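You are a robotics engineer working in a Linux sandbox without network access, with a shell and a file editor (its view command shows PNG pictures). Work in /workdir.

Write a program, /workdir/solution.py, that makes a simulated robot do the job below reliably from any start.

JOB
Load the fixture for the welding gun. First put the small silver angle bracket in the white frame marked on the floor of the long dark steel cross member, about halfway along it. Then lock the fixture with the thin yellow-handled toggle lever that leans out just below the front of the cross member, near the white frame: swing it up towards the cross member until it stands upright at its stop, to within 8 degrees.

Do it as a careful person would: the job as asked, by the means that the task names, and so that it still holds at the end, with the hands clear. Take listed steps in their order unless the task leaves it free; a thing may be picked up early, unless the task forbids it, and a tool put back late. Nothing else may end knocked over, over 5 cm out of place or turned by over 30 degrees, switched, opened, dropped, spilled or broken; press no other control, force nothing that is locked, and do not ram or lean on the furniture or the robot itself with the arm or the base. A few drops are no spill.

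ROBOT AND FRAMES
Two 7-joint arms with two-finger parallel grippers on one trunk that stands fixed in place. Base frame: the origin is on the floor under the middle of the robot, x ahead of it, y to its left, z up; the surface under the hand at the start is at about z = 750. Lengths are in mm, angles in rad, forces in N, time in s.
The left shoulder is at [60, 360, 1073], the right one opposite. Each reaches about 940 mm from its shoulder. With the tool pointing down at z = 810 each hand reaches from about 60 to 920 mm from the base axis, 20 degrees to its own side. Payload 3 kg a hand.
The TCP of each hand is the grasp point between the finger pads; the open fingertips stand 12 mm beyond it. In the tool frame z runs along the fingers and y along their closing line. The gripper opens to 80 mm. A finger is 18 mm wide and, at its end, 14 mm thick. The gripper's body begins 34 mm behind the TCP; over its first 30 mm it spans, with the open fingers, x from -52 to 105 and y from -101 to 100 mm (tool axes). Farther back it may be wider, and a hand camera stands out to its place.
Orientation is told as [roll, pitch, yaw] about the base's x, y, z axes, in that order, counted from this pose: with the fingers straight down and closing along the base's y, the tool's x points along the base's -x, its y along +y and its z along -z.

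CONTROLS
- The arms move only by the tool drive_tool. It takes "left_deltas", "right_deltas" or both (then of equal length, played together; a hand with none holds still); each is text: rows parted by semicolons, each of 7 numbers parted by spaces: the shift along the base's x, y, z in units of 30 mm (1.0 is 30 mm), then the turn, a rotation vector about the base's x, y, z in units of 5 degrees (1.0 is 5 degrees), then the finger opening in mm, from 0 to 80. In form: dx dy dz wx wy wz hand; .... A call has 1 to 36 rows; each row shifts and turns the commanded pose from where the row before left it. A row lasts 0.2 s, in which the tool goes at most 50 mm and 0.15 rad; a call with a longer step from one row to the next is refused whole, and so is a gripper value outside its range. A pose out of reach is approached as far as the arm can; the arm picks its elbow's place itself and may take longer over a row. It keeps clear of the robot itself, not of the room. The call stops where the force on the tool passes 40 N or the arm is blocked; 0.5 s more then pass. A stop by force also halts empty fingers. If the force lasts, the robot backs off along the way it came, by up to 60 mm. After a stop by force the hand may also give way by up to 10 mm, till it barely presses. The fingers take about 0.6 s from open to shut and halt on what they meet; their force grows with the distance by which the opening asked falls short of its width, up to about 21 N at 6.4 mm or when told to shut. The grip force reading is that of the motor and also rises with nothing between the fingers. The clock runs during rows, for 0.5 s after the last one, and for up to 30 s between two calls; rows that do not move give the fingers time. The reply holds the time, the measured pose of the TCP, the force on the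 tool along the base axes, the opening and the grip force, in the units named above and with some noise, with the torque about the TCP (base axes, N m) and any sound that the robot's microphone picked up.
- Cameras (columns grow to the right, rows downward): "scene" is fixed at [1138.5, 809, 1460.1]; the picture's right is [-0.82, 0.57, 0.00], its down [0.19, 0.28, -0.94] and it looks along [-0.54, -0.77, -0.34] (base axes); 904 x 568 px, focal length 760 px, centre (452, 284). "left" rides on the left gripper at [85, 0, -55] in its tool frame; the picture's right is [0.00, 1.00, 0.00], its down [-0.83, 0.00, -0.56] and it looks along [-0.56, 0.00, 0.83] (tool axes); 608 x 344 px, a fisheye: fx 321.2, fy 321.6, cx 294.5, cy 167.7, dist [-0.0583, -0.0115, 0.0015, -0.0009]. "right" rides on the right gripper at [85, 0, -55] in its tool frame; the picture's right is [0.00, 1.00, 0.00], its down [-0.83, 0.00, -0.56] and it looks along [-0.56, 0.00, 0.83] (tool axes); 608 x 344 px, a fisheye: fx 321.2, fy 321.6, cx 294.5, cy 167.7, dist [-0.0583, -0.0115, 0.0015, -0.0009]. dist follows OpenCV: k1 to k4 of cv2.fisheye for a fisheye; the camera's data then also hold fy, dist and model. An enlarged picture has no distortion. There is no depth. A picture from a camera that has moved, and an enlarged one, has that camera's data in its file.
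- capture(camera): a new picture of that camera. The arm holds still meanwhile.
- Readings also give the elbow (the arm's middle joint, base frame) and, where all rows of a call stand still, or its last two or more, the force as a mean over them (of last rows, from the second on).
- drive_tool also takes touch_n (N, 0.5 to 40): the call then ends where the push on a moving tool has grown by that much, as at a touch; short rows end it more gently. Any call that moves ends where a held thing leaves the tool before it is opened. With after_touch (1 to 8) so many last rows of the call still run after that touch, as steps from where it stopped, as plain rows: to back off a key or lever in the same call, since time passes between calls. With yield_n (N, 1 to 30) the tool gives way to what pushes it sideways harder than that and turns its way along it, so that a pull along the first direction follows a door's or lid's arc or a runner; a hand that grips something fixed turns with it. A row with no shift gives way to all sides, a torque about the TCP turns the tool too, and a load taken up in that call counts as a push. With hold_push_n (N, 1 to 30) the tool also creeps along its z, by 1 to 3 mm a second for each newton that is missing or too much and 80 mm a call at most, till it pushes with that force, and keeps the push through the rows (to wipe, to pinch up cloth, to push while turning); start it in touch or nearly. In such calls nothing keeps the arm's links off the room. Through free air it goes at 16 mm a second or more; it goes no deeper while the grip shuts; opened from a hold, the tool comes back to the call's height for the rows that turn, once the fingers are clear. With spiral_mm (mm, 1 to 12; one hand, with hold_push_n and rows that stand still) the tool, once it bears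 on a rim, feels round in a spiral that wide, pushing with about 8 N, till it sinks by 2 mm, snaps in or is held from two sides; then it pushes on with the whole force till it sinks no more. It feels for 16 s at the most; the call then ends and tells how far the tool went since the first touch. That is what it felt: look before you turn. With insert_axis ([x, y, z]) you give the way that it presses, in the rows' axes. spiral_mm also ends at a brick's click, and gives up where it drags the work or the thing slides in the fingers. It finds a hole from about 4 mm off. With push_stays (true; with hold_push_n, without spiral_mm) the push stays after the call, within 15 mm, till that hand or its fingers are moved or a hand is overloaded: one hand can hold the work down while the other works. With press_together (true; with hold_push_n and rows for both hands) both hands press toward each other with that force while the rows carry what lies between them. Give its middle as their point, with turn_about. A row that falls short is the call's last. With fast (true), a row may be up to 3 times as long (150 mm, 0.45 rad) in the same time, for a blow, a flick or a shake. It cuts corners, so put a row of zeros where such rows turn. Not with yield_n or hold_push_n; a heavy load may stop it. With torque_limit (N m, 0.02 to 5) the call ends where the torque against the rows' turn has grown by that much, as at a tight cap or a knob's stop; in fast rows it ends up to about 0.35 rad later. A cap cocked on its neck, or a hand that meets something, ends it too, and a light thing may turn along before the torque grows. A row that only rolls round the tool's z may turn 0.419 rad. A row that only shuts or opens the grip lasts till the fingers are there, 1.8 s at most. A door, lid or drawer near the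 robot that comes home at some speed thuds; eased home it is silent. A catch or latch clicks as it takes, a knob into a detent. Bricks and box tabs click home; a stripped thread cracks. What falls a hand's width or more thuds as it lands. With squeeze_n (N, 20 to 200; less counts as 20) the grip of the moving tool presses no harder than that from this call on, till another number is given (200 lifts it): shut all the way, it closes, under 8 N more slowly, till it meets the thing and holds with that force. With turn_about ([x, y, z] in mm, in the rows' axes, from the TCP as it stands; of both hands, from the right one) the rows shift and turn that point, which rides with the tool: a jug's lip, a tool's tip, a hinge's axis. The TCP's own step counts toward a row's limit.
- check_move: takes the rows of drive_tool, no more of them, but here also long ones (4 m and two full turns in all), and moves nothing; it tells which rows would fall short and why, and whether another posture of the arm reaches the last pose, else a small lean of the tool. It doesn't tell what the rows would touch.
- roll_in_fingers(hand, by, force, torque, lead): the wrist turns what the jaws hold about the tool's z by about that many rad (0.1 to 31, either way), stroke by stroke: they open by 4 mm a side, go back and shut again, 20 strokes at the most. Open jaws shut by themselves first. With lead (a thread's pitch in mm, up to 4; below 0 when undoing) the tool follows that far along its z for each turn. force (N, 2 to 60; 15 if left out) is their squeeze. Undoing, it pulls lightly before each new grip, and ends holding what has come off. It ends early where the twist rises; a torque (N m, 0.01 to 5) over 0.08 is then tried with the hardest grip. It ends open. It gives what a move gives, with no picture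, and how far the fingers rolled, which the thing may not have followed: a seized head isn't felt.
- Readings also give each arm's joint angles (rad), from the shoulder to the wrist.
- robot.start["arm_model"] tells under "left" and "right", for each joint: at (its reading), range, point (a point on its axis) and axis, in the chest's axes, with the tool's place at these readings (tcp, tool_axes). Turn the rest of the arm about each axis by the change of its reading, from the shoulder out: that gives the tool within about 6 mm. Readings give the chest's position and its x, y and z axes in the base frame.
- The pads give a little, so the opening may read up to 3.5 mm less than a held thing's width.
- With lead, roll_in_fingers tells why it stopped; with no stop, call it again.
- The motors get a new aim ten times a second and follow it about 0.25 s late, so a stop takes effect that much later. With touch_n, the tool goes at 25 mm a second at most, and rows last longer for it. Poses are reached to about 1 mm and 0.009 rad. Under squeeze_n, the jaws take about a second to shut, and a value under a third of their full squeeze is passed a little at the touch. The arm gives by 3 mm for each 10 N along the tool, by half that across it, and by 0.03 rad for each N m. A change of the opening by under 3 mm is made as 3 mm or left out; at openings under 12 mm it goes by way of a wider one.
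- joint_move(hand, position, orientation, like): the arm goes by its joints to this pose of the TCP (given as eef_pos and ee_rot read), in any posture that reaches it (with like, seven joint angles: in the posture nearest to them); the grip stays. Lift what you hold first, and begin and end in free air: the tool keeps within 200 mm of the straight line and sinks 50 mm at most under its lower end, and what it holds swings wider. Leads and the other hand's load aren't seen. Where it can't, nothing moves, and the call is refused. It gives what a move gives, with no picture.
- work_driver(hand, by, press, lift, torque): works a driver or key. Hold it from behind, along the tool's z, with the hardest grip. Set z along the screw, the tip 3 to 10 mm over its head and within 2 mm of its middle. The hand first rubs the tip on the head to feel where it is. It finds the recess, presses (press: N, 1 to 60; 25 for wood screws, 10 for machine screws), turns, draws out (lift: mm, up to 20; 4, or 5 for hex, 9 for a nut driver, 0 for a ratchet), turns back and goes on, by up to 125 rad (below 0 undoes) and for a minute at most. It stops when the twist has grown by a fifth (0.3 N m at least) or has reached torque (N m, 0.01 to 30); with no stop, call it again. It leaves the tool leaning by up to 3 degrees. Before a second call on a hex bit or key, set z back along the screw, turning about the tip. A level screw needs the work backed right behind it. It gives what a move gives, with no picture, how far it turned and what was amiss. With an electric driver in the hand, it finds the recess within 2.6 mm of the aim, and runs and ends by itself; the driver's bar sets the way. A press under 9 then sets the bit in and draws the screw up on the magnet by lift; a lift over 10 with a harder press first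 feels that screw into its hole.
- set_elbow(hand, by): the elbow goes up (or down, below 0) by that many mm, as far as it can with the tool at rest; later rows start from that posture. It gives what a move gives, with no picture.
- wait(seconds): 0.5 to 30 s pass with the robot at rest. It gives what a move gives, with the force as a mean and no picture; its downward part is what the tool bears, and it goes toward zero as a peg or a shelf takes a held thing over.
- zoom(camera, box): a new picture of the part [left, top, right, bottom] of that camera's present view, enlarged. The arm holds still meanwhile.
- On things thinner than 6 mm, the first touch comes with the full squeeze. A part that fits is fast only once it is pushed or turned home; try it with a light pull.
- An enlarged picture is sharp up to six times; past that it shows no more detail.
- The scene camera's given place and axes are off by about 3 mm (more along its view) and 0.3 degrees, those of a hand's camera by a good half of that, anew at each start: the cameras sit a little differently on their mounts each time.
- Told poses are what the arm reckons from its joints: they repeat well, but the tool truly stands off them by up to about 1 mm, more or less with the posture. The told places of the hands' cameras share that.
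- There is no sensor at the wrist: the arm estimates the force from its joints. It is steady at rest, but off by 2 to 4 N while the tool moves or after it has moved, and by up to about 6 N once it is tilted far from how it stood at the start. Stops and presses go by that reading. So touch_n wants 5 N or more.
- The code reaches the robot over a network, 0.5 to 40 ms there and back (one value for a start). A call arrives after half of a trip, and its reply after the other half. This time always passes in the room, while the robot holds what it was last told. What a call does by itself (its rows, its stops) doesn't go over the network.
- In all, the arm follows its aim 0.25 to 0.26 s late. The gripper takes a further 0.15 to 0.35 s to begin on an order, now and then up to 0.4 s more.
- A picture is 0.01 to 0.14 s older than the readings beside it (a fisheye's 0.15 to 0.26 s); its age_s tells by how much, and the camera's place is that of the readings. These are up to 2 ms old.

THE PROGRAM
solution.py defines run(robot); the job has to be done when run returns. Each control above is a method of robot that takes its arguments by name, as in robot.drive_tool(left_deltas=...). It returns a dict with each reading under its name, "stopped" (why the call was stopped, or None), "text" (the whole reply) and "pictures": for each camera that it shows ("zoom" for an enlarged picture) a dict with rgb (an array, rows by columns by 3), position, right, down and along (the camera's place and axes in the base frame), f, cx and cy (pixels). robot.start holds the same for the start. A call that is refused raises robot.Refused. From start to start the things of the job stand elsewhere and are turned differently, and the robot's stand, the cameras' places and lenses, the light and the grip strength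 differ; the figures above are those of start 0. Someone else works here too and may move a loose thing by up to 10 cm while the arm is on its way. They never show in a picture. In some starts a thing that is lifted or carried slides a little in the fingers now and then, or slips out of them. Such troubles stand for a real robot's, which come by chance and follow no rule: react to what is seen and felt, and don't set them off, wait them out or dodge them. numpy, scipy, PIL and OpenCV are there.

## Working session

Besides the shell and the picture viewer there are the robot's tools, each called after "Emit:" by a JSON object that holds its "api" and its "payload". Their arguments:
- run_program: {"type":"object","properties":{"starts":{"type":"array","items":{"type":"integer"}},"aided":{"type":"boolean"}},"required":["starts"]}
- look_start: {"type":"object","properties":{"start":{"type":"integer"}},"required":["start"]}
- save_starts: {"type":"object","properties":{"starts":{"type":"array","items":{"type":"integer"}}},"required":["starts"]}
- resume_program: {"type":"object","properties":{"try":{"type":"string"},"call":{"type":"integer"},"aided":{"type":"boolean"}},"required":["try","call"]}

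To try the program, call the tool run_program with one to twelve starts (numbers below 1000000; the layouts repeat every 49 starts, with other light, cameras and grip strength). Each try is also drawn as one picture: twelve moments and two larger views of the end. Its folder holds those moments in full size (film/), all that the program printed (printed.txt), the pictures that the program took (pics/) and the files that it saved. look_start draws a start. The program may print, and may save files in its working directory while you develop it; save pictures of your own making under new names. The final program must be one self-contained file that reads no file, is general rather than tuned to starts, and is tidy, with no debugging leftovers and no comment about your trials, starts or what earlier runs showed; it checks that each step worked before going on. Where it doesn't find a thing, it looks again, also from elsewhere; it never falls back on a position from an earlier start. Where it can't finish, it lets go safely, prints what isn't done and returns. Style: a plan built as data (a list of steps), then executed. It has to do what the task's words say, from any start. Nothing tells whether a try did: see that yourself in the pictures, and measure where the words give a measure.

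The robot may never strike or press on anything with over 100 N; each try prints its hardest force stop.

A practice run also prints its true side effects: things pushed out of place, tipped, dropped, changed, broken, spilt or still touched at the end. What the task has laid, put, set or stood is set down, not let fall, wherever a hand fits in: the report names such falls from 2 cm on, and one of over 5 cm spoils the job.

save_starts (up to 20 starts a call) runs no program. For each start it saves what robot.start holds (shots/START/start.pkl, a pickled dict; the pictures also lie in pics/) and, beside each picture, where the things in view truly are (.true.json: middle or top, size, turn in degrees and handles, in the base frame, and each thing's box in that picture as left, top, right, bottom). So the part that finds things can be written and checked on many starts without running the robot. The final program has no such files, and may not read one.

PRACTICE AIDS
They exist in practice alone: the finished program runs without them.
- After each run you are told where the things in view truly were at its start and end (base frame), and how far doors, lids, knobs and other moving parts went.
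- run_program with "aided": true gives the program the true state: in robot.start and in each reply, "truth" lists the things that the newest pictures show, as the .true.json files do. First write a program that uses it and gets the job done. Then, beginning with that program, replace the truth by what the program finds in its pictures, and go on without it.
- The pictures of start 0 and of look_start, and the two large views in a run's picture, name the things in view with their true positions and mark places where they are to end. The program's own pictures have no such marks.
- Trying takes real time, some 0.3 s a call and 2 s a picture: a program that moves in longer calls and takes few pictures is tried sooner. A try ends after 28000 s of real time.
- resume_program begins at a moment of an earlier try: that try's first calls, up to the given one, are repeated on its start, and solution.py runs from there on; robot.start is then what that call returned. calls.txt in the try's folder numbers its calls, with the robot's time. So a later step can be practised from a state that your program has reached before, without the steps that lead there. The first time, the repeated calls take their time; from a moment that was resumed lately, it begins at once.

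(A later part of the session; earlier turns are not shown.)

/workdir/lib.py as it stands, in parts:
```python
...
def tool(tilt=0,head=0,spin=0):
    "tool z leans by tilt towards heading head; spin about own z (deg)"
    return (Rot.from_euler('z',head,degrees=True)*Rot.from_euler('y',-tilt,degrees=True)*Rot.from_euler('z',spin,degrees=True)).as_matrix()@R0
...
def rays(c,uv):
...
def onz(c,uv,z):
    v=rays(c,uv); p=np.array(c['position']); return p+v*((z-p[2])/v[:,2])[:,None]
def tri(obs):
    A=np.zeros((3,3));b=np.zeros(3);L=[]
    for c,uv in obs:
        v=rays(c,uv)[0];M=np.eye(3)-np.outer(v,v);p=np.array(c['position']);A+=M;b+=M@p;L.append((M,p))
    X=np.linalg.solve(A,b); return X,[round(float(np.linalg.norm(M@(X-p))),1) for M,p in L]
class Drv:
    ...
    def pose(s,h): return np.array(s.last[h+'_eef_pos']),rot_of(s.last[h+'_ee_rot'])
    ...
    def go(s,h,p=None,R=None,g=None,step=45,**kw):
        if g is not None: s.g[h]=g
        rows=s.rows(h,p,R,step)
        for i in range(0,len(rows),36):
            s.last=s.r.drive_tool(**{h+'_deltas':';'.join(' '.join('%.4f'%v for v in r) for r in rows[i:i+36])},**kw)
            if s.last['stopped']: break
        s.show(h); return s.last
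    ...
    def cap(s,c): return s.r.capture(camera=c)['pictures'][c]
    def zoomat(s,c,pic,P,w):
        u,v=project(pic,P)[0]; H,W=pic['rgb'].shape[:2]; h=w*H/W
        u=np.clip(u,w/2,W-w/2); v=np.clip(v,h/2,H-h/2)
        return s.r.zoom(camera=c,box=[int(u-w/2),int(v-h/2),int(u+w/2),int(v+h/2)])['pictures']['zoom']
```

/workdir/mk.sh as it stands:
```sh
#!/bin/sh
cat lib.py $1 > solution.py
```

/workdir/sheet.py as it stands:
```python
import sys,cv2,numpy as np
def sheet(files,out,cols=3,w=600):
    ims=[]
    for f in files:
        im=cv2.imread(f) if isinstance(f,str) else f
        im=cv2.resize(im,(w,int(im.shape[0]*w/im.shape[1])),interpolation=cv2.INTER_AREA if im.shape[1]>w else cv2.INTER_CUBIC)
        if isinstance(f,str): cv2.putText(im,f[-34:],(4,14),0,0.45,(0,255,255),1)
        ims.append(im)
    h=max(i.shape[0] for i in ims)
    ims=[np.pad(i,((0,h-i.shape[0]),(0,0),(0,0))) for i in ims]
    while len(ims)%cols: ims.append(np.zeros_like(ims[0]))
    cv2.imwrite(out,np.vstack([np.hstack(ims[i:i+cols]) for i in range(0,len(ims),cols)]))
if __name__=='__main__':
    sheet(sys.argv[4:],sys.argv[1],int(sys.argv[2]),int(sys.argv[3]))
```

Emit:
{"api": "run_program", "payload": {"starts": [0], "aided": true}}

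```text
start 0: the program ran to its end; ended at 56 s after 49 calls; force stops 0; side effects: none; picture: runs/007_start0/film.png
truly, at the start (base frame, mm): reinforcing bracket middle [320.0, -85.0, 775.0], turned -90.0 degrees; white frame in the cross member top [970.0, 220.0, 1043.0], turned -90.0 degrees; yellow toggle lever middle [779.0, 116.0, 992.0], turned to 60.0 degrees (shut 0.0, open 60.0)
truly, at the end (base frame, mm): reinforcing bracket middle [320.0, -85.0, 775.0], turned -90.0 degrees; white frame in the cross member top [970.0, 220.0, 1043.0], turned -90.0 degrees; yellow toggle lever middle [779.0, 116.0, 992.0], turned to 59.9 degrees (shut 0.0, open 60.0); steel cross member middle [970.0, 200.0, 1070.0], turned -90.0 degrees; white jaw button middle [1107.0, 278.0, 1295.0], slid to -0.0 (shut 0.0, open 4.0); green weld button middle [1096.0, 301.0, 1295.0], slid to -0.0 (shut 0.0, open 4.0); upper electrode arm middle [1237.0, 181.0, 1172.0], turned to 0.0 degrees (shut -11.0, open 4.0); inner right clamp arm middle [1042.0, -103.0, 1120.0], turned to -0.4 degrees (shut -3.0, open 100.0); inner left clamp arm middle [1043.0, 506.0, 1121.0], turned to -0.4 degrees (shut -3.0, open 100.0); outer right clamp arm middle [1034.0, -262.0, 1113.0], turned to -0.4 degrees (shut -3.0, open 100.0)
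truly, parts that move: yellow toggle lever turns from 0 (shut) to 60 (open) degrees: 60 at the start, 59.9 to 60 on the way, 59.9 at the end; green weld button slides from 0 (shut) to 4 (open) mm: -0 at the start, -0 to -0 on the way, -0 at the end; white jaw button slides from 0 (shut) to 4 (open) mm: -0 at the start, -0 to -0 on the way, -0 at the end; inner left clamp arm turns from -3 (shut) to 100 (open) degrees: -0.4 at the start, -0.4 to -0.4 on the way, -0.4 at the end; upper electrode arm turns from -11 (shut) to 4 (open) degrees: 0 at the start, 0 to 0 on the way, 0 at the end; inner right clamp arm turns from -3 (shut) to 100 (open) degrees: -0.4 at the start, -0.4 to -0.4 on the way, -0.4 at the end; outer left clamp arm turns from -3 (shut) to 100 (open) degrees: -0.4 at the start, -0.4 to -0.4 on the way, -0.4 at the end; outer right clamp arm turns from -3 (shut) to 100 (open) degrees: -0.4 at the start, -0.4 to -0.4 on the way, -0.4 at the end
 on the row's line, as far along as the tool got []
[-0.17, -0.08, -0.38]
left t 39.4 [939.9, 220.1, 1133.7] [   0.3   45.  -180. ] F [0.9, 1.5, 1.3] o 50.0 q [0.11, 0.845, 0.103, 0.939, -0.314, 0.597, -2.806] None []
left t 41.2 [919.8, 220.3, 1136.2] [   0.6   80.  -179.5] F [0.1, 0.3, -0.6] o 50.0 q [0.682, 1.004, -0.983, 1.326, -0.344, -0.365, -2.047] None []
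left t 42.1 [930.3, 220.1, 1114.1] [   0.4   80.  -179.6] F [0.1, 0.2, -1.0] o 50.0 q [0.656, 1.072, -0.986, 1.265, -0.307, -0.361, -2.035] None []
left t 42.8 [930.2, 220.1, 1116.4] [   0.4   80.1 -179.6] F [0.3, 0.1, -0.6] o 50.0 q [0.654, 1.068, -0.984, 1.264, -0.311, -0.36, -2.035] None []
probe 930 80
left t 44.2 [929.8, 220.0, 1105.0] [   0.8   80.  -179.2] F [1.0, 0.5, 2.5] o 50.0 q [0.663, 1.094, -1.002, 1.271, -0.288, -0.374, -2.028] stopped in row 5 (left hand): the force on the tool changed by as much as was asked; the commanded pose now lies on the row's line, as far along as the tool got []
[-0.09, 0.13, -0.07]
left t 45.2 [920.2, 220.2, 1135.1] [ -1.2  80.  178.9] F [-0.1, 0.7, 0.0] o 50.0 q [0.686, 1.011, -0.993, 1.323, -0.349, -0.363, -2.035] None []
left t 46.6 [949.6, 169.9, 1134.8] [ -0.2  55.  179.8] F [0.4, 0.0, 0.2] o 50.0 q [0.194, 0.904, 0.033, 0.906, -0.483, 0.421, -2.595] None []
reach 55
left t 48.1 [968.6, 170.3, 1135.0] [-1.000e-01  5.490e+01 -1.797e+02] F [0.4, 0.1, -0.1] o 50.0 q [0.208, 1.164, 0.052, 0.449, -0.389, 0.613, -2.721] None []

left t 48.9 [968.7, 170.0, 1135.3] [-1.000e-01  5.490e+01  1.798e+02] F [0.2, 1.3, 0.1] o 50.0 q [0.204, 1.166, 0.063, 0.449, -0.389, 0.611, -2.735] None []
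left t 49.8 [950.0, 170.2, 1134.5] [ -0.3  60.2 179.9] F [1.3, -0.9, -0.2] o 50.0 q [0.202, 0.894, -0.01, 0.96, -0.604, 0.298, -2.454] None []
reach 60
left t 51.8 [975.5, 170.6, 1133.9] [   0.    59.8 -179.9] F [-1.9, 0.6, 0.0] o 50.0 q [0.236, 1.196, -0.079, 0.443, -0.297, 0.499, -2.709] None []

left t 52.5 [975.5, 170.3, 1134.7] [   0.    59.8 -179.9] F [-1.1, 0.5, -0.4] o 50.0 q [0.236, 1.194, -0.08, 0.443, -0.298, 0.499, -2.709] None []
left t 53.5 [950.3, 170.2, 1134.9] [ -0.2  65.3 179.7] F [0.5, -0.1, 1.1] o 50.0 q [0.206, 0.897, -0.056, 0.976, -0.775, 0.195, -2.267] None []
reach 65
left t 55.5 [979.9, 171.3, 1133.9] [  0.   64.7 180. ] F [0.1, 1.0, -0.3] o 50.0 q [0.272, 1.201, -0.232, 0.49, -0.201, 0.367, -2.679] None []

left t 56.4 [980.1, 170.9, 1134.3] [   0.4   65.  -179.6] F [0.2, 0.9, -0.7] o 50.0 q [0.271, 1.216, -0.239, 0.463, -0.19, 0.375, -2.679] None []
```

```bash
cd /workdir; grep -A2 probe runs/007_start0/printed.txt | cut -c1-190; P=runs/007_start0/pics; python3 sheet.py v/a.png 3 608 $P/*_zoom.png
```

```text
probe 965 55
left t 14.8 [965.6, 219.7, 1093.6] [ -0.5  54.9 179.7] F [0.6, 0.5, 2.0] o 50.0 q [0.182, 0.967, -0.059, 0.913, -0.307, 0.328, -2.728] stopped in row 8 (left hand): the force on the tool cha
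[0.03, 0.1, -0.21]
--
probe 975 55
left t 20.0 [975.0, 218.9, 1087.2] [ -0.2  55.  180. ] F [-0.5, 1.4, 0.8] o 50.0 q [0.166, 1.047, -0.031, 0.789, -0.307, 0.372, -2.745] stopped in row 8 (left hand): the force on the tool ch
[-0.11, -0.03, -0.27]
--
probe 975 60
left t 25.5 [975.5, 220.4, 1092.7] [1.000e-01 5.980e+01 1.798e+02] F [0.7, 1.1, 0.5] o 50.0 q [0.171, 1.028, -0.068, 0.85, -0.356, 0.244, -2.677] stopped in row 8 (left hand): the force on t
[-0.17, 0.0, -0.2]
--
probe 985 65
left t 32.1 [984.8, 221.0, 1094.5] [  0.2  64.8 179.9] F [-0.1, -0.9, 0.7] o 50.0 q [0.176, 1.11, -0.11, 0.744, -0.386, 0.182, -2.62] stopped in row 8 (left hand): the force on the tool chan
[-0.08, 0.08, -0.05]
--
probe 950 45
left t 38.4 [950.0, 219.7, 1083.2] [ -0.5  45.  179.9] F [-1.2, 1.5, 1.5] o 50.0 q [0.126, 0.929, 0.07, 0.92, -0.33, 0.538, -2.777] stopped in row 11 (left hand): the force on the tool chang
[-0.17, -0.08, -0.38]
--
probe 930 80
left t 44.2 [929.8, 220.0, 1105.0] [   0.8   80.  -179.2] F [1.0, 0.5, 2.5] o 50.0 q [0.663, 1.094, -1.002, 1.271, -0.288, -0.374, -2.028] stopped in row 5 (left hand): the force on the tool
[-0.09, 0.13, -0.07]
```

View /workdir/v/a.png

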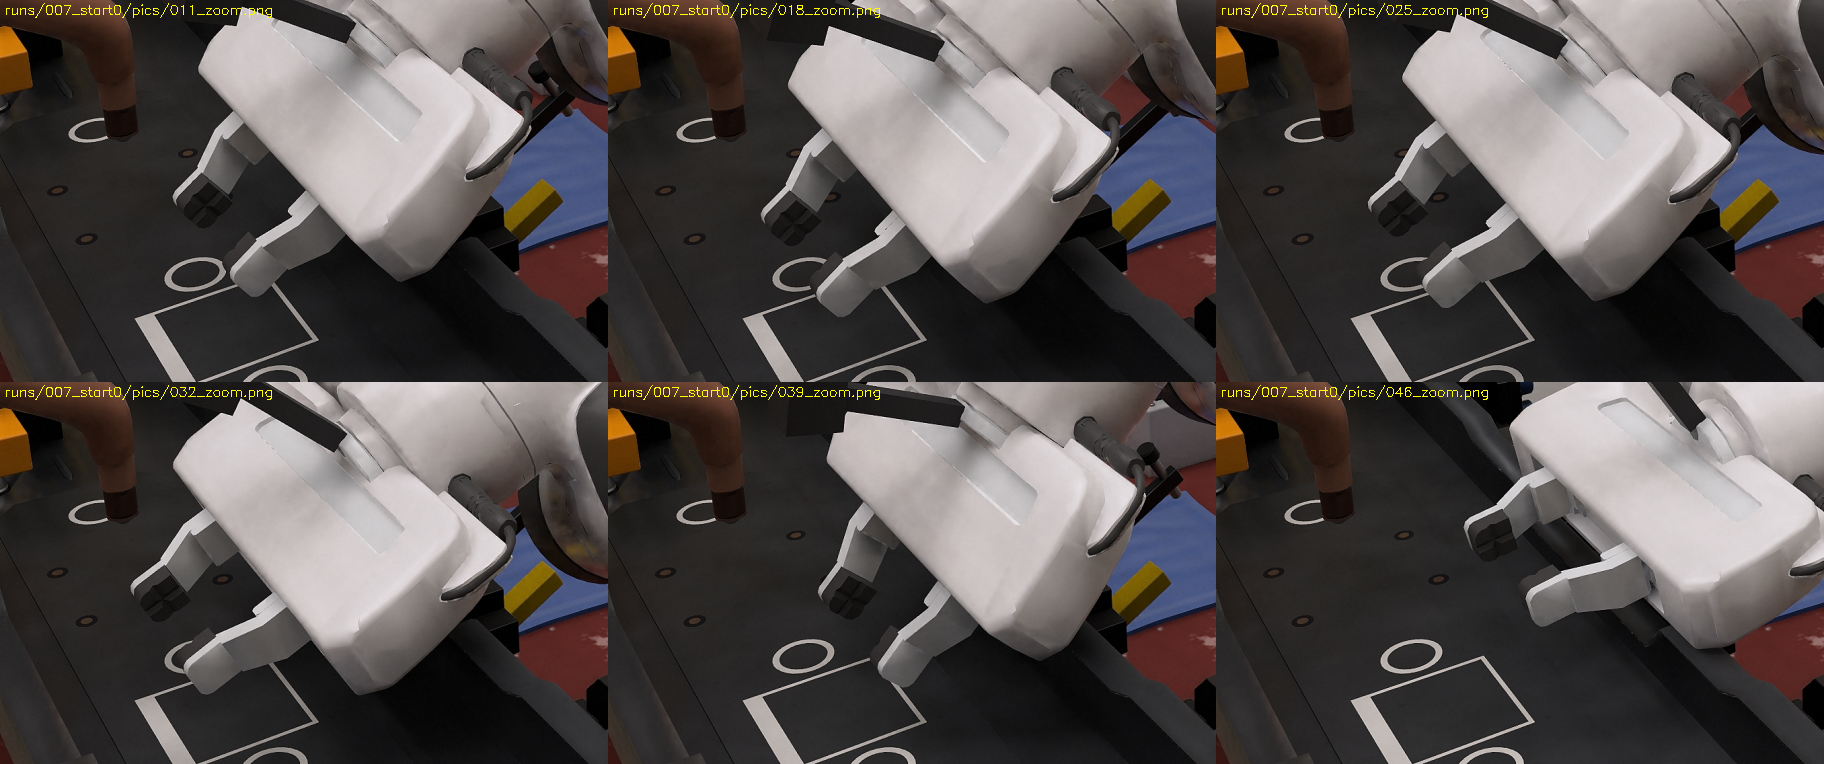

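```bash
cd /workdir; cat > e4.py <<'E'
def run(robot):
    d=Drv(robot)
    d.go('right',[380,-450,1330])
    d.go('left',[500,200,1250],tool(0,-90),g=70)
    d.go('left',[480,150,1050],tool(25,0,-179))
    def rows(ps):
        p,R=d.pose('left'); out=[]
        for p2,R2 in ps:
            out.append(list((np.array(p2)-p)/30)+list(np.degrees(Rot.from_matrix(R2@R.T).as_rotvec())/5)+[70]); p,R=np.array(p2),R2
        return ';'.join(' '.join('%.4f'%v for v in r) for r in out)
    for x,y in ((320,-100),(320,0),(320,100),(320,190),(320,245),(320,300),(251,300),(234,100),(276,150),(379,100),(420,200),(450,300)):
        for t in (0,20,30,40):
            R=tool(t,0,180); p=np.array([x+20,y,790.])
            r=robot.check_move(left_deltas=rows([(p+[0,0,80],R),(p,R)]))
            print(x,y,t,r['text'][:260])
    print({k:v for k,v in r.items()})
E
./mk.sh e4.py
```

```text
(no output)
```

Emit:
{"api": "run_program", "payload": {"starts": [0], "aided": true}}

```text
start 0: the program ran to its end; ended at 9 s after 51 calls; force stops 0; side effects: none; picture: runs/008_start0/film.png
truly, at the start (base frame, mm): reinforcing bracket middle [320.0, -85.0, 775.0], turned -90.0 degrees; white frame in the cross member top [970.0, 220.0, 1043.0], turned -90.0 degrees; yellow toggle lever middle [779.0, 116.0, 992.0], turned to 60.0 degrees (shut 0.0, open 60.0)
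truly, at the end (base frame, mm): reinforcing bracket middle [320.0, -85.0, 775.0], turned -90.0 degrees; white frame in the cross member top [970.0, 220.0, 1043.0], turned -90.0 degrees; yellow toggle lever middle [779.0, 116.0, 992.0], turned to 60.0 degrees (shut 0.0, open 60.0); worn electrode cap middle [530.0, 65.0, 761.0], turned -90.0 degrees; worn electrode cap middle [550.0, 20.0, 761.0], turned -90.0 degrees; wire brush middle [475.0, 385.0, 770.0], turned -86.0 degrees; worn electrode cap middle [530.0, -25.0, 761.0], turned -90.0 degrees; marker pen middle [468.0, -40.0, 759.0], turned -95.0 degrees; blue bracket tray middle [320.0, -85.0, 759.0], turned -90.0 degrees
truly, parts that move: yellow toggle lever turns from 0 (shut) to 60 (open) degrees: 60 at the start, 60 to 60 on the way, 60 at the end
last pose from here; it does with the tool turned by [0.227, 0.0, 0.122] rad about the base axes)
251 300 40 left hand would fall short: row 1, 2 (row 1: the arm would meet the robot's body; short by 160.0 mm and 0.122 rad; no clear posture reaches the last pose from here; it does with the tool turned by [0.401, 0.0, 0.332] rad about the base axes)
234 100 0 every row is in reach
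234 100 20 every row is in reach
234 100 30 every row is in reach
234 100 40 every row is in reach
276 150 0 every row is in reach
276 150 20 every row is in reach
276 150 30 every row is in reach
276 150 40 every row is in reach
379 100 0 every row is in reach
379 100 20 every row is in reach
379 100 30 every row is in reach
379 100 40 every row is in reach
420 200 0 every row is in reach
420 200 20 every row is in reach
420 200 30 every row is in reach
420 200 40 every row is in reach
450 300 0 every row is in reach
450 300 20 every row is in reach
450 300 30 every row is in reach
450 300 40 every row is in reach
{'stopped': None, 'text': 'every row is in reach', 'every row is in reach': '', 'truth': [{'name': 'reinforcing bracket', 'centre': [320.0, -85.0, 775.0], 'size': [50.0, 44.0, 44.0], 'yaw': -90.0, 'tilt': 0, 'foot_top_z': [753.0, 797.0]}, {'name': 'white frame in the cross member', 'top': [970.0, 220.0, 1043.0], 'size': [62.0, 56.0], 'yaw': -90.0}, {'name': 'yellow toggle lever', 'centre': [779.0, 116.0, 992.0], 'handles': [[761.0, 116.0, 977.0]], 'moves': 'turns', 'axis': [0.0, -1.0, 0.0], 'pivot': [804.0, 116.0, 952.0], 'now': 60.0, 'shut_open': [0.0, 60.0]}, {'name': 'worn electrode cap', 'centre': [530.0, 65.0, 761.0], 'size': [16.0, 16.0, 22.0], 'yaw': -90.0, 'tilt': 0, 'foot_top_z': [750.0, 772.0]}, {'name': 'worn electrode cap', 'centre': [550.0, 20.0, 761.0], 'size': [16.0, 16.0, 22.0], 'yaw': -90.0, 'tilt': 0, 'foot_top_z': [750.0, 772.0]}, {'name': 'wire brush', 'centre': [475.0, 385.0, 770.0], 'size': [266.0, 30.0, 40.0], 'yaw': -86.0, 'tilt': 0, 'foot_top_z': [750.0, 790.0], 'handles': [[470.0, 461.0, 783.0]]}, {'name': 'worn electrode cap', 'centre': [530.0, -25.0, 761.0], 'size': [16.0, 16.0, 22.0], 'yaw': -90.0, 'tilt': 0, 'foot_top_z': [750.0,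 772.0]}, {'name': 'marker pen', 'centre': [468.0, -40.0, 759.0], 'size': [135.0, 20.0, 18.0], 'yaw': -95.0, 'tilt': 0, 'foot_top_z': [750.0, 768.0]}, {'name': 'blue bracket tray', 'centre': [320.0, -85.0, 759.0], 'size': [300.0, 104.0, 18.0], 'yaw': -90.0, 'tilt': 0, 'foot_top_z': [750.0, 768.0]}], 'pictures': {}}
```

```bash
cd /workdir; cat $(ls -d runs/*_start0 | tail -1)/printed.txt | cut -c1-230
```

```text
right t 2.2 [379.2, -450.5, 1330.9] [ 0.2 -0.1  0.1] F [1.2, 0.9, 0.8] o 80.0 q [0.077, -0.639, -0.211, 1.979, -0.124, 1.787, -0.122] None []
left t 5.2 [499.2, 199.8, 1250.7] [  0.    0.  -90.1] F [-1.2, -0.2, 0.9] o 70.0 q [0.318, -0.283, 0.026, 1.916, 0.007, 1.508, -1.229] None []
left t 8.1 [480.0, 150.7, 1050.4] [   0.6   25.2 -179. ] F [-0.2, 0.0, 1.4] o 70.0 q [0.504, -0.356, -0.023, 2.632, -0.429, 0.51, -2.306] None []
320 -100 0 every row is in reach
320 -100 20 every row is in reach
320 -100 30 every row is in reach
320 -100 40 every row is in reach
320 0 0 every row is in reach
320 0 20 every row is in reach
320 0 30 every row is in reach
320 0 40 every row is in reach
320 100 0 every row is in reach
320 100 20 every row is in reach
320 100 30 every row is in reach
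320 100 40 every row is in reach
320 190 0 every row is in reach
320 190 20 every row is in reach
320 190 30 every row is in reach
320 190 40 every row is in reach
320 245 0 every row is in reach
320 245 20 every row is in reach
320 245 30 every row is in reach
320 245 40 every row is in reach
320 300 0 every row is in reach
320 300 20 left hand would fall short: row 1, 2 (row 1: the arm would meet the robot's body; short by 68.0 mm and 0.017 rad; another posture of the arm reaches the last pose)
320 300 30 every row is in reach
320 300 40 every row is in reach
251 300 0 left hand would fall short: row 1, 2 (row 1: joint 2, 4, 7 at its end (1 is at the shoulder); short by 67.0 mm and 0.105 rad; another posture of the arm reaches the last pose)
251 300 20 left hand would fall short: row 1, 2 (row 1: the arm would meet the robot's body; short by 139.0 mm and 0.035 rad; another posture of the arm reaches the last pose)
251 300 30 left hand would fall short: row 1, 2 (row 1: the arm would meet the robot's body; short by 151.0 mm and 0.035 rad; no clear posture reaches the last pose from here; it does with the tool turned by [0.227, 0.0, 0.122] ra
251 300 40 left hand would fall short: row 1, 2 (row 1: the arm would meet the robot's body; short by 160.0 mm and 0.122 rad; no clear posture reaches the last pose from here; it does with the tool turned by [0.401, 0.0, 0.332] ra
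234 100 0 every row is in reach
234 100 20 every row is in reach
234 100 30 every row is in reach
234 100 40 every row is in reach
276 150 0 every row is in reach
276 150 20 every row is in reach
276 150 30 every row is in reach
276 150 40 every row is in reach
379 100 0 every row is in reach
379 100 20 every row is in reach
379 100 30 every row is in reach
379 100 40 every row is in reach
420 200 0 every row is in reach
420 200 20 every row is in reach
420 200 30 every row is in reach
420 200 40 every row is in reach
450 300 0 every row is in reach
450 300 20 every row is in reach
450 300 30 every row is in reach
450 300 40 every row is in reach
{'stopped': None, 'text': 'every row is in reach', 'every row is in reach': '', 'truth': [{'name': 'reinforcing bracket', 'centre': [320.0, -85.0, 775.0], 'size': [50.0, 44.0, 44.0], 'yaw': -90.0, 'tilt': 0, 'foot_top_z': [753.0, 
```

```bash
cd /workdir; cat > t4.py <<'E'
from lib import *
import json
P='runs/005_start0/pics/'
def cam(n): return json.load(open(P+n+'.json'))
k=608/784
def onx(c,uv,x):
    v=rays(c,uv); p=np.array(c['position']); return p+v*((x-p[0])/v[:,0])[:,None]
A=lambda u,v:((u-784)*k,(v-784)*k); B=lambda u,v:(u*k,(v-1568)*k)
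a,b=cam('035_zoom'),cam('038_zoom')
for n,p,q in (('toe -y chamfer',(1097,1082),(381,1777)),('toe side -y',(1072,1110),None),('toe +y',(1272,1082),None),):
    pass
o=np.array([320,-85,753])
print('foot',(onz(a,[A(1097,1082),A(1272,1082),A(1072,1110),A(1297,1110),A(1081,1266),A(1289,1266)],755.5)-o).round(1))
print('foot',(onz(b,[B(381,1777),B(424,1788),B(504,1943),B(489,1978),B(211,1866)],755.5)-o).round(1))
print('top',(onz(a,[A(1108,1341),A(1262,1341),A(1108,1350),A(1262,1350)],797)-o).round(1))
print('top',(onz(b,[B(225,2028),B(234,2023),B(316,2156),B(325,2151)],797)-o).round(1))
print('side',(onx(a,[A(1068,1322),A(1301,1322),A(1081,1266)],339.7)-o).round(1))
print('nut',(onx(a,[A(1184,1280),A(1150,1281),A(1219,1281),A(1167,1292),A(1202,1292),A(1167,1270)],332.5)-o).round(1))
print('nut',(onx(a,[A(1167,1314),A(1202,1314)],339.7)-o).round(1))
print(tri([(a,A(1184,1280)),(b,B(312,2022))])[0]-o)
c=cam('001_zoom'); s=904/784
print((onx(c,np.array([(306,198),(326,183),(388,219),(405,259),(403,343),(303,290),(350,248)])*s,342)-o).round(1))
E
python3 t4.py
cat > e5.py <<'E'
def run(robot):
    d=Drv(robot)
    T=lambda n,r=None:[t for t in (r or d.last)['truth'] if t['name'].startswith(n)][0]
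    F=np.array(T('white')['top']); L=np.array(T('yellow')['pivot'])
    h,o=('left','right') if F[1]>0 else ('right','left'); s=1 if h=='left' else -1
    d.go(o,[380,-450*s,1330])
    d.go(h,[500,200*s,1300],tool(0,-90),g=72)
    d.go(h,[420,120*s,1150],tool(30,0,-179))
    d.cap(h)
    t0,t1,hh=30,55,35
    R=tool(t0,0,180)
    b=np.array(T('reinf')['centre']); G=b+[21,0,hh-22]; p=G-3*R[:,2]
    for back in (120,45):
        d.go(h,p-back*R[:,2]*[0.4,0,1],R); pic=d.cap(h); d.zoomat(h,pic,b,200); print(T('reinf'))
    d.go(h,p,R); d.go(h,p,R)
    d.go(h,g=0); d.go(h); print(T('reinf'),d.last[h+'_grip_force'])
    pic=d.cap(h); d.zoomat(h,pic,b,260)
    d.go(h,p+[0,0,80]); print(T('reinf'),d.pose(h)[0])
    pic=d.cap(h); d.zoomat(h,pic,b+[0,0,80],260)
    d.go(h,[520,F[1]*.7,1150],tool(35,0,180))
    R=tool(t1,0,180); a=np.radians(t1-t0)
    G=F+[-22+43*np.cos(a)-hh*np.sin(a),0,43*np.sin(a)+hh*np.cos(a)]; p=G-3*R[:,2]; print('place',p)
    d.go(h,p+[-60,0,90],R); pic=d.cap(h); d.zoomat(h,pic,F,300)
    d.go(h,p+[0,0,15],R); d.go(h,p+[0,0,10],R); print(T('reinf'));  pic=d.cap(h); d.zoomat(h,pic,F,300)
    d.go(h,p+[0,0,2],R); print(T('reinf'));
    d.go(h,p-[0,0,0.5],R); print(T('reinf')); d.zoomat('scene',robot.start['pictures']['scene'],F+[0,0,30],200)
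    d.go(h,g=72);d.go(h); print(T('reinf'))
    d.go(h,p+[-10,0,40],R); pic=d.cap(h); d.zoomat(h,pic,F,300); print(T('reinf'))
    d.go(h,[820,L[1],1170],tool(50,0,180),g=0); pic=d.cap(h); d.zoomat(h,pic,L+[-30,0,30],200)
    R=tool(70,0,180)
    def tcp(ang,off):
        a=np.radians(ang); c=L+58*np.array([-np.sin(a),0,np.cos(a)])-off*np.array([np.cos(a),0,np.sin(a)])
        return c-10*R[:,2]-7*R[:,0]
    d.go(h,[680,L[1],1130],R); 
    d.go(h,tcp(60,14)-40*R[:,2],R); pic=d.cap(h); d.zoomat(h,pic,L+[-30,0,30],200)
    d.go(h,tcp(60,14),R)
    for ang in range(60,-11,-10):
        d.go(h,tcp(ang,7),R,touch_n=25,step=4); print(ang,T('yellow')['now'])
        if ang in(30,0): d.zoomat('scene',robot.start['pictures']['scene'],L+[-30,0,50],250)
    d.go(h,d.pose(h)[0]+[-60,0,40]); pic=d.cap(h); d.zoomat(h,pic,L+[0,0,50],200); print(T('yellow')['now'])
E
./mk.sh e5.py
```

```text
foot [[-20.4 -16.5   2.5]
 [-20.4  21.4   2.5]
 [-14.6 -22.3   2.5]
 [-14.5  27.1   2.5]
 [ 21.2 -22.    2.5]
 [ 21.2  27.4   2.5]]
foot [[-15.8 -23.7   2.5]
 [-21.7 -17.8   2.5]
 [-21.7  19.9   2.5]
 [-15.9  26.    2.5]
 [ 19.9 -23.7   2.5]]
top [[ 21.4 -13.4  44. ]
 [ 21.3  18.4  44. ]
 [ 23.4 -13.5  44. ]
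 [ 23.4  18.5  44. ]]
top [[ 21.9 -14.8  44. ]
 [ 20.1 -14.9  44. ]
 [ 21.8  17.2  44. ]
 [ 19.9  17.   44. ]]
side [[ 19.7 -22.1  38.2]
 [ 19.7  26.9  38.2]
 [ 19.7 -21.7   6.3]]
nut [[12.5  2.3 33. ]
 [12.5 -4.8 33.5]
 [12.5  9.6 33.5]
 [12.5 -1.2 39.5]
 [12.5  6.  39.5]
 [12.5 -1.3 27.3]]
nut [[19.7 -1.3 34. ]
 [19.7  6.2 34. ]]
[14.09504211  2.20296185 27.23533463]
[[ 22.  -20.3  39.1]
 [ 22.  -10.3  49.4]
 [ 22.   21.4  50.3]
 [ 22.   30.6  39.5]
 [ 22.   31.5   8. ]
 [ 22.  -20.1   3.4]
 [ 22.    3.2  30.8]]
```

Emit:
{"api": "run_program", "payload": {"starts": [0], "aided": true}}

```text
start 0: the program ran to its end; ended at 47 s after 56 calls; force stops 0; side effects: none; picture: runs/009_start0/film.png
truly, at the start (base frame, mm): reinforcing bracket middle [320.0, -85.0, 775.0], turned -90.0 degrees; white frame in the cross member top [970.0, 220.0, 1043.0], turned -90.0 degrees; yellow toggle lever middle [779.0, 116.0, 992.0], turned to 60.0 degrees (shut 0.0, open 60.0)
truly, at the end (base frame, mm): reinforcing bracket middle [965.0, 220.0, 1065.0], turned -89.0 degrees; white frame in the cross member top [970.0, 220.0, 1043.0], turned -90.0 degrees; yellow toggle lever middle [826.0, 116.0, 993.0], turned to -0.1 degrees (shut 0.0, open 60.0); steel cross member middle [970.0, 200.0, 1070.0], turned -90.0 degrees; worn electrode cap middle [550.0, 20.0, 761.0], turned -90.0 degrees; worn electrode cap middle [530.0, 65.0, 761.0], turned -90.0 degrees; worn electrode cap middle [530.0, -25.0, 761.0], turned -90.0 degrees; inner right clamp arm middle [1042.0, -103.0, 1120.0], turned to -0.4 degrees (shut -3.0, open 100.0); marker pen middle [468.0, -40.0, 759.0], turned -95.0 degrees; wire brush middle [475.0, 385.0, 770.0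], turned -86.0 degrees
truly, parts that move: yellow toggle lever turns from 0 (shut) to 60 (open) degrees: 60 at the start, -0.1 to 60 on the way, -0.1 at the end; clamp switch turns from 0 (shut) to 60 (open) degrees: 0 at the start, 0 to 0 on the way, 0 at the end; blue reset button slides from 0 (shut) to 4 (open) mm: -0 at the start, -0 to -0 on the way, -0 at the end; weld switch turns from 0 (shut) to 60 (open) degrees: 0 at the start, 0 to 0 on the way, 0 at the end; zero count button slides from 0 (shut) to 4 (open) mm: -0 at the start, -0 to -0 on the way, -0 at the end; green weld button slides from 0 (shut) to 4 (open) mm: -0 at the start, -0 to -0 on the way, -0 at the end; white jaw button slides from 0 (shut) to 4 (open) mm: -0 at the start, -0 to -0 on the way, -0 at the end; inner left clamp arm turns from -3 (shut) to 100 (open) degrees: -0.4 at the start, -0.4 to -0.4 on the way, -0.4 at the end
4.0, 44.0], 'yaw': -89.0, 'tilt': 0, 'foot_top_z': [1043.0, 1087.0]}
left t 30.1 [959.6, 219.4, 1134.9] [ -0.5  55.2 179.3] F [-0.6, 0.4, -0.2] o 71.6 q [0.136, 0.908, 0.031, 0.915, -0.384, 0.386, -2.723] None []
{'name': 'reinforcing bracket', 'centre': [965.0, 220.0, 1065.0], 'size': [50.0, 44.0, 44.0], 'yaw': -89.0, 'tilt': 0, 'foot_top_z': [1043.0, 1087.0]}
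left t 32.2 [821.2, 116.1, 1169.7] [ 1.000e-01  5.000e+01 -1.797e+02] F [-1.3, -0.3, 1.3] o 0.0 q [0.429, 0.426, -0.143, 1.548, -0.538, 0.38, -2.391] None []
left t 34.0 [679.9, 116.1, 1129.5] [   0.4   70.  -179.9] F [0.7, 0.0, -0.2] o 0.0 q [1.0, 0.096, -0.649, 2.042, -2.044, 0.344, -0.892] None []
left t 35.3 [697.3, 116.2, 979.9] [-1.000e-01  7.020e+01 -1.799e+02] F [0.5, -0.7, 0.2] o 0.0 q [0.932, 0.41, -0.564, 2.0, -2.393, 0.447, -0.342] None []
left t 36.1 [734.5, 116.0, 966.9] [ -0.3  70.1 180. ] F [-1.1, -0.5, 0.0] o 0.0 q [0.857, 0.531, -0.536, 1.852, -2.405, 0.393, -0.311] None []
left t 37.1 [739.2, 115.9, 970.3] [   0.8   69.8 -179.5] F [-0.7, -0.1, -1.3] o 0.0 q [0.843, 0.532, -0.529, 1.831, -2.419, 0.368, -0.302] None []
60 59.1
left t 38.2 [743.6, 115.9, 981.5] [ -0.7  69.7 179.5] F [-3.0, 1.0, -1.6] o 0.0 q [0.848, 0.527, -0.546, 1.815, -2.375, 0.347, -0.353] None []
50 47.5
left t 39.3 [749.0, 115.7, 988.5] [  0.3  70.1 180. ] F [-2.0, 0.2, -1.8] o 0.0 q [0.836, 0.527, -0.539, 1.794, -2.395, 0.337, -0.342] None []
40 38.6
left t 41.2 [757.3, 116.3, 996.2] [   0.2   70.1 -179.6] F [-1.1, 1.2, -0.8] o 0.0 q [0.831, 0.539, -0.55, 1.761, -2.356, 0.311, -0.377] None []
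30 27.2
left t 42.4 [765.1, 115.6, 1000.9] [   0.3   70.1 -179.6] F [-2.2, 0.1, -1.5] o 0.0 q [0.819, 0.555, -0.552, 1.726, -2.339, 0.29, -0.393] None []
20 18.5
left t 43.5 [775.7, 116.2, 1005.2] [ -0.7  69.6 179.5] F [-0.1, -0.3, -1.2] o 0.0 q [0.803, 0.579, -0.56, 1.676, -2.306, 0.251, -0.429] None []
10 -0.1
left t 44.6 [783.3, 115.8, 1006.1] [ 1.000e-01  7.000e+01 -1.798e+02] F [-7.2, 1.4, -1.4] o 0.0 q [0.787, 0.599, -0.553, 1.644, -2.304, 0.244, -0.426] None []
0 -0.1
left t 46.2 [783.3, 115.5, 1005.8] [  0.   70.3 179.5] F [-6.2, 0.9, 0.4] o 0.0 q [0.775, 0.595, -0.534, 1.646, -2.34, 0.253, -0.401] stopped in row 4 (left hand): the force on the tool changed by as much as was asked; the commanded pose now lies on the row's line, as far along as the tool got []
-10 -0.1
left t 47.1 [724.9, 116.1, 1045.6] [ -0.2  70.3 179.2] F [1.0, -0.1, -1.0] o 0.0 q [0.895, 0.367, -0.588, 1.888, -2.302, 0.316, -0.51] None []
-0.1
```

```bash
cd /workdir; cat $(ls -d runs/*_start0 | tail -1)/printed.txt | cut -c1-200
```

```text
right t 2.9 [380.6, -449.2, 1330.3] [0. 0. 0.] F [0.1, 0.4, -0.4] o 80.0 q [0.077, -0.635, -0.208, 1.977, -0.126, 1.785, -0.119] None []
left t 5.9 [500.5, 199.2, 1300.3] [  0.1   0.1 -90.1] F [0.3, 0.9, 0.6] o 72.0 q [0.304, -0.246, 0.038, 1.752, 0.007, 1.635, -1.23] None []
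left t 8.9 [420.1, 120.7, 1150.3] [ 1.000e-01  2.990e+01 -1.792e+02] F [1.6, 0.7, 0.1] o 72.0 q [0.604, -0.616, 0.065, 2.592, -0.4, 0.785, -2.234] None []
left t 11.8 [315.4, -84.5, 894.0] [   0.3   29.8 -179.8] F [-0.6, -0.2, 0.0] o 72.0 q [0.545, 0.194, 0.565, 2.403, -1.126, 0.627, -1.091] None []
{'name': 'reinforcing bracket', 'centre': [320.0, -85.0, 775.0], 'size': [50.0, 44.0, 44.0], 'yaw': -90.0, 'tilt': 0, 'foot_top_z': [753.0, 797.0]}
left t 13.5 [330.4, -85.6, 830.1] [   0.    30.4 -179.8] F [-0.6, 0.1, 0.5] o 72.0 q [0.59, 0.391, 0.485, 2.325, -1.368, 0.641, -0.904] None []
{'name': 'reinforcing bracket', 'centre': [320.0, -85.0, 775.0], 'size': [50.0, 44.0, 44.0], 'yaw': -90.0, 'tilt': 0, 'foot_top_z': [753.0, 797.0]}
left t 14.5 [339.6, -84.8, 789.9] [ 1.000e-01  2.970e+01 -1.798e+02] F [-0.2, 0.8, 1.5] o 72.0 q [0.607, 0.508, 0.436, 2.269, -1.48, 0.628, -0.826] None []
left t 15.2 [339.1, -84.9, 791.3] [1.000e-01 2.970e+01 1.798e+02] F [-0.1, 0.6, 0.2] o 72.0 q [0.606, 0.504, 0.438, 2.272, -1.484, 0.623, -0.831] None []
left t 16.9 [339.1, -84.7, 791.3] [-1.000e-01  3.010e+01  1.797e+02] F [-0.1, 0.6, -0.2] o 49.6 q [0.609, 0.504, 0.436, 2.272, -1.487, 0.63, -0.827] None []
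left t 17.6 [339.1, -84.7, 791.3] [  0.   30.1 179.7] F [-0.2, 0.7, -0.2] o 49.6 q [0.609, 0.504, 0.436, 2.272, -1.487, 0.63, -0.826] None []
{'name': 'reinforcing bracket', 'centre': [320.0, -85.0, 775.0], 'size': [50.0, 44.0, 44.0], 'yaw': -90.0, 'tilt': 0, 'foot_top_z': [753.0, 797.0]} 21.1
left t 18.6 [339.9, -84.9, 869.9] [-1.000e-01  3.010e+01  1.797e+02] F [0.1, 0.7, -0.4] o 49.6 q [0.545, 0.286, 0.517, 2.353, -1.236, 0.62, -1.047] None []
{'name': 'reinforcing bracket', 'centre': [321.0, -85.0, 854.0], 'size': [50.0, 44.0, 44.0], 'yaw': -90.0, 'tilt': 0, 'foot_top_z': [832.0, 876.0]} [339.9 -84.9 869.9]
left t 21.3 [519.6, 154.8, 1150.0] [   0.    34.8 -179.9] F [-0.6, 0.0, -1.3] o 49.6 q [0.435, -0.419, 0.021, 2.485, -0.469, 0.567, -2.351] None []
place [ 969.72213955  220.         1094.61408711]
left t 23.7 [909.3, 218.4, 1184.2] [   0.2   54.9 -179.9] F [-0.8, 0.6, -0.1] o 49.6 q [0.162, 0.63, -0.007, 1.258, -0.398, 0.326, -2.667] None []
left t 25.0 [970.0, 219.7, 1108.8] [ -0.2  55.2 179.9] F [1.2, 0.9, -1.4] o 49.6 q [0.141, 0.99, 0.019, 0.836, -0.372, 0.382, -2.721] None []
left t 25.7 [969.1, 220.3, 1105.3] [ -0.2  55.2 179.9] F [0.0, 0.7, 0.0] o 49.6 q [0.141, 0.984, 0.016, 0.853, -0.375, 0.368, -2.716] None []
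{'name': 'reinforcing bracket', 'centre': [958.0, 221.0, 1082.0], 'size': [50.0, 44.0, 44.0], 'yaw': -90.0, 'tilt': 25, 'foot_top_z': [1053.0, 1112.0]}
left t 26.7 [969.7, 220.5, 1096.3] [   0.4   54.9 -180. ] F [-0.2, 0.9, 0.1] o 49.6 q [0.134, 0.995, 0.026, 0.853, -0.372, 0.36, -2.723] None []
{'name': 'reinforcing bracket', 'centre': [959.0, 220.0, 1073.0], 'size': [50.0, 44.0, 44.0], 'yaw': -90.0, 'tilt': 25, 'foot_top_z': [1044.0, 1103.0]}
left t 27.5 [969.9, 220.3, 1095.3] [   0.2   54.9 -179.7] F [-0.6, 0.9, 1.9] o 49.6 q [0.14, 0.997, 0.016, 0.853, -0.375, 0.36, -2.71] None []
{'name': 'reinforcing bracket', 'centre': [959.0, 220.0, 1072.0], 'size': [50.0, 44.0, 44.0], 'yaw': -90.0, 'tilt': 25, 'foot_top_z': [1043.0, 1102.0]}
left t 28.5 [969.8, 220.1, 1093.8] [   0.2   54.9 -179.6] F [-0.9, -0.4, 2.2] o 71.6 q [0.141, 0.998, 0.014, 0.853, -0.377, 0.36, -2.705] None []
left t 29.2 [969.8, 220.1, 1094.0] [   0.2   54.9 -179.6] F [-0.8, -0.4, 2.1] o 71.6 q [0.141, 0.998, 0.014, 0.853, -0.377, 0.36, -2.705] None []
{'name': 'reinforcing bracket', 'centre': [965.0, 220.0, 1065.0], 'size': [50.0, 44.0, 44.0], 'yaw': -89.0, 'tilt': 0, 'foot_top_z': [1043.0, 1087.0]}
left t 30.1 [959.6, 219.4, 1134.9] [ -0.5  55.2 179.3] F [-0.6, 0.4, -0.2] o 71.6 q [0.136, 0.908, 0.031, 0.915, -0.384, 0.386, -2.723] None []
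{'name': 'reinforcing bracket', 'centre': [965.0, 220.0, 1065.0], 'size': [50.0, 44.0, 44.0], 'yaw': -89.0, 'tilt': 0, 'foot_top_z': [1043.0, 1087.0]}
left t 32.2 [821.2, 116.1, 1169.7] [ 1.000e-01  5.000e+01 -1.797e+02] F [-1.3, -0.3, 1.3] o 0.0 q [0.429, 0.426, -0.143, 1.548, -0.538, 0.38, -2.391] None []
left t 34.0 [679.9, 116.1, 1129.5] [   0.4   70.  -179.9] F [0.7, 0.0, -0.2] o 0.0 q [1.0, 0.096, -0.649, 2.042, -2.044, 0.344, -0.892] None []
left t 35.3 [697.3, 116.2, 979.9] [-1.000e-01  7.020e+01 -1.799e+02] F [0.5, -0.7, 0.2] o 0.0 q [0.932, 0.41, -0.564, 2.0, -2.393, 0.447, -0.342] None []
left t 36.1 [734.5, 116.0, 966.9] [ -0.3  70.1 180. ] F [-1.1, -0.5, 0.0] o 0.0 q [0.857, 0.531, -0.536, 1.852, -2.405, 0.393, -0.311] None []
left t 37.1 [739.2, 115.9, 970.3] [   0.8   69.8 -179.5] F [-0.7, -0.1, -1.3] o 0.0 q [0.843, 0.532, -0.529, 1.831, -2.419, 0.368, -0.302] None []
60 59.1
left t 38.2 [743.6, 115.9, 981.5] [ -0.7  69.7 179.5] F [-3.0, 1.0, -1.6] o 0.0 q [0.848, 0.527, -0.546, 1.815, -2.375, 0.347, -0.353] None []
50 47.5
left t 39.3 [749.0, 115.7, 988.5] [  0.3  70.1 180. ] F [-2.0, 0.2, -1.8] o 0.0 q [0.836, 0.527, -0.539, 1.794, -2.395, 0.337, -0.342] None []
40 38.6
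left t 41.2 [757.3, 116.3, 996.2] [   0.2   70.1 -179.6] F [-1.1, 1.2, -0.8] o 0.0 q [0.831, 0.539, -0.55, 1.761, -2.356, 0.311, -0.377] None []
30 27.2
left t 42.4 [765.1, 115.6, 1000.9] [   0.3   70.1 -179.6] F [-2.2, 0.1, -1.5] o 0.0 q [0.819, 0.555, -0.552, 1.726, -2.339, 0.29, -0.393] None []
20 18.5
left t 43.5 [775.7, 116.2, 1005.2] [ -0.7  69.6 179.5] F [-0.1, -0.3, -1.2] o 0.0 q [0.803, 0.579, -0.56, 1.676, -2.306, 0.251, -0.429] None []
10 -0.1
left t 44.6 [783.3, 115.8, 1006.1] [ 1.000e-01  7.000e+01 -1.798e+02] F [-7.2, 1.4, -1.4] o 0.0 q [0.787, 0.599, -0.553, 1.644, -2.304, 0.244, -0.426] None []
0 -0.1
left t 46.2 [783.3, 115.5, 1005.8] [  0.   70.3 179.5] F [-6.2, 0.9, 0.4] o 0.0 q [0.775, 0.595, -0.534, 1.646, -2.34, 0.253, -0.401] stopped in row 4 (left hand): the force on the tool changed by as 
-10 -0.1
left t 47.1 [724.9, 116.1, 1045.6] [ -0.2  70.3 179.2] F [1.0, -0.1, -1.0] o 0.0 q [0.895, 0.367, -0.588, 1.888, -2.302, 0.316, -0.51] None []
-0.1
```

```bash
cd /workdir; P=runs/009_start0/pics; ls $P/*.png | xargs -n1 basename | tr '\n' ' '; python3 - <<'E'
import glob,cv2
from sheet import sheet
Z=[f for f in sorted(glob.glob('runs/009_start0/pics/*zoom.png'))]
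sheet([f for f in Z if cv2.imread(f).shape[1]==608],'v/a.png',4,470)
L=sorted(glob.glob('runs/009_start0/pics/*left.png'))[1:]
sheet(L[:1]+L[1:7:2]+L[6:8]+[f for f in Z if cv2.imread(f).shape[1]!=608],'v/b.png',3,608)
E
```

```text
000_left.png 000_right.png 000_scene.png 005_left.png 008_left.png 009_zoom.png 011_left.png 012_zoom.png 018_left.png 019_zoom.png 021_left.png 022_zoom.png 026_left.png 027_zoom.png 030_left.png 031_zoom.png 034_zoom.png 039_left.png 040_zoom.png 042_left.png 043_zoom.png 047_left.png 048_zoom.png 055_zoom.png 059_zoom.png 063_left.png 064_zoom.png 
```

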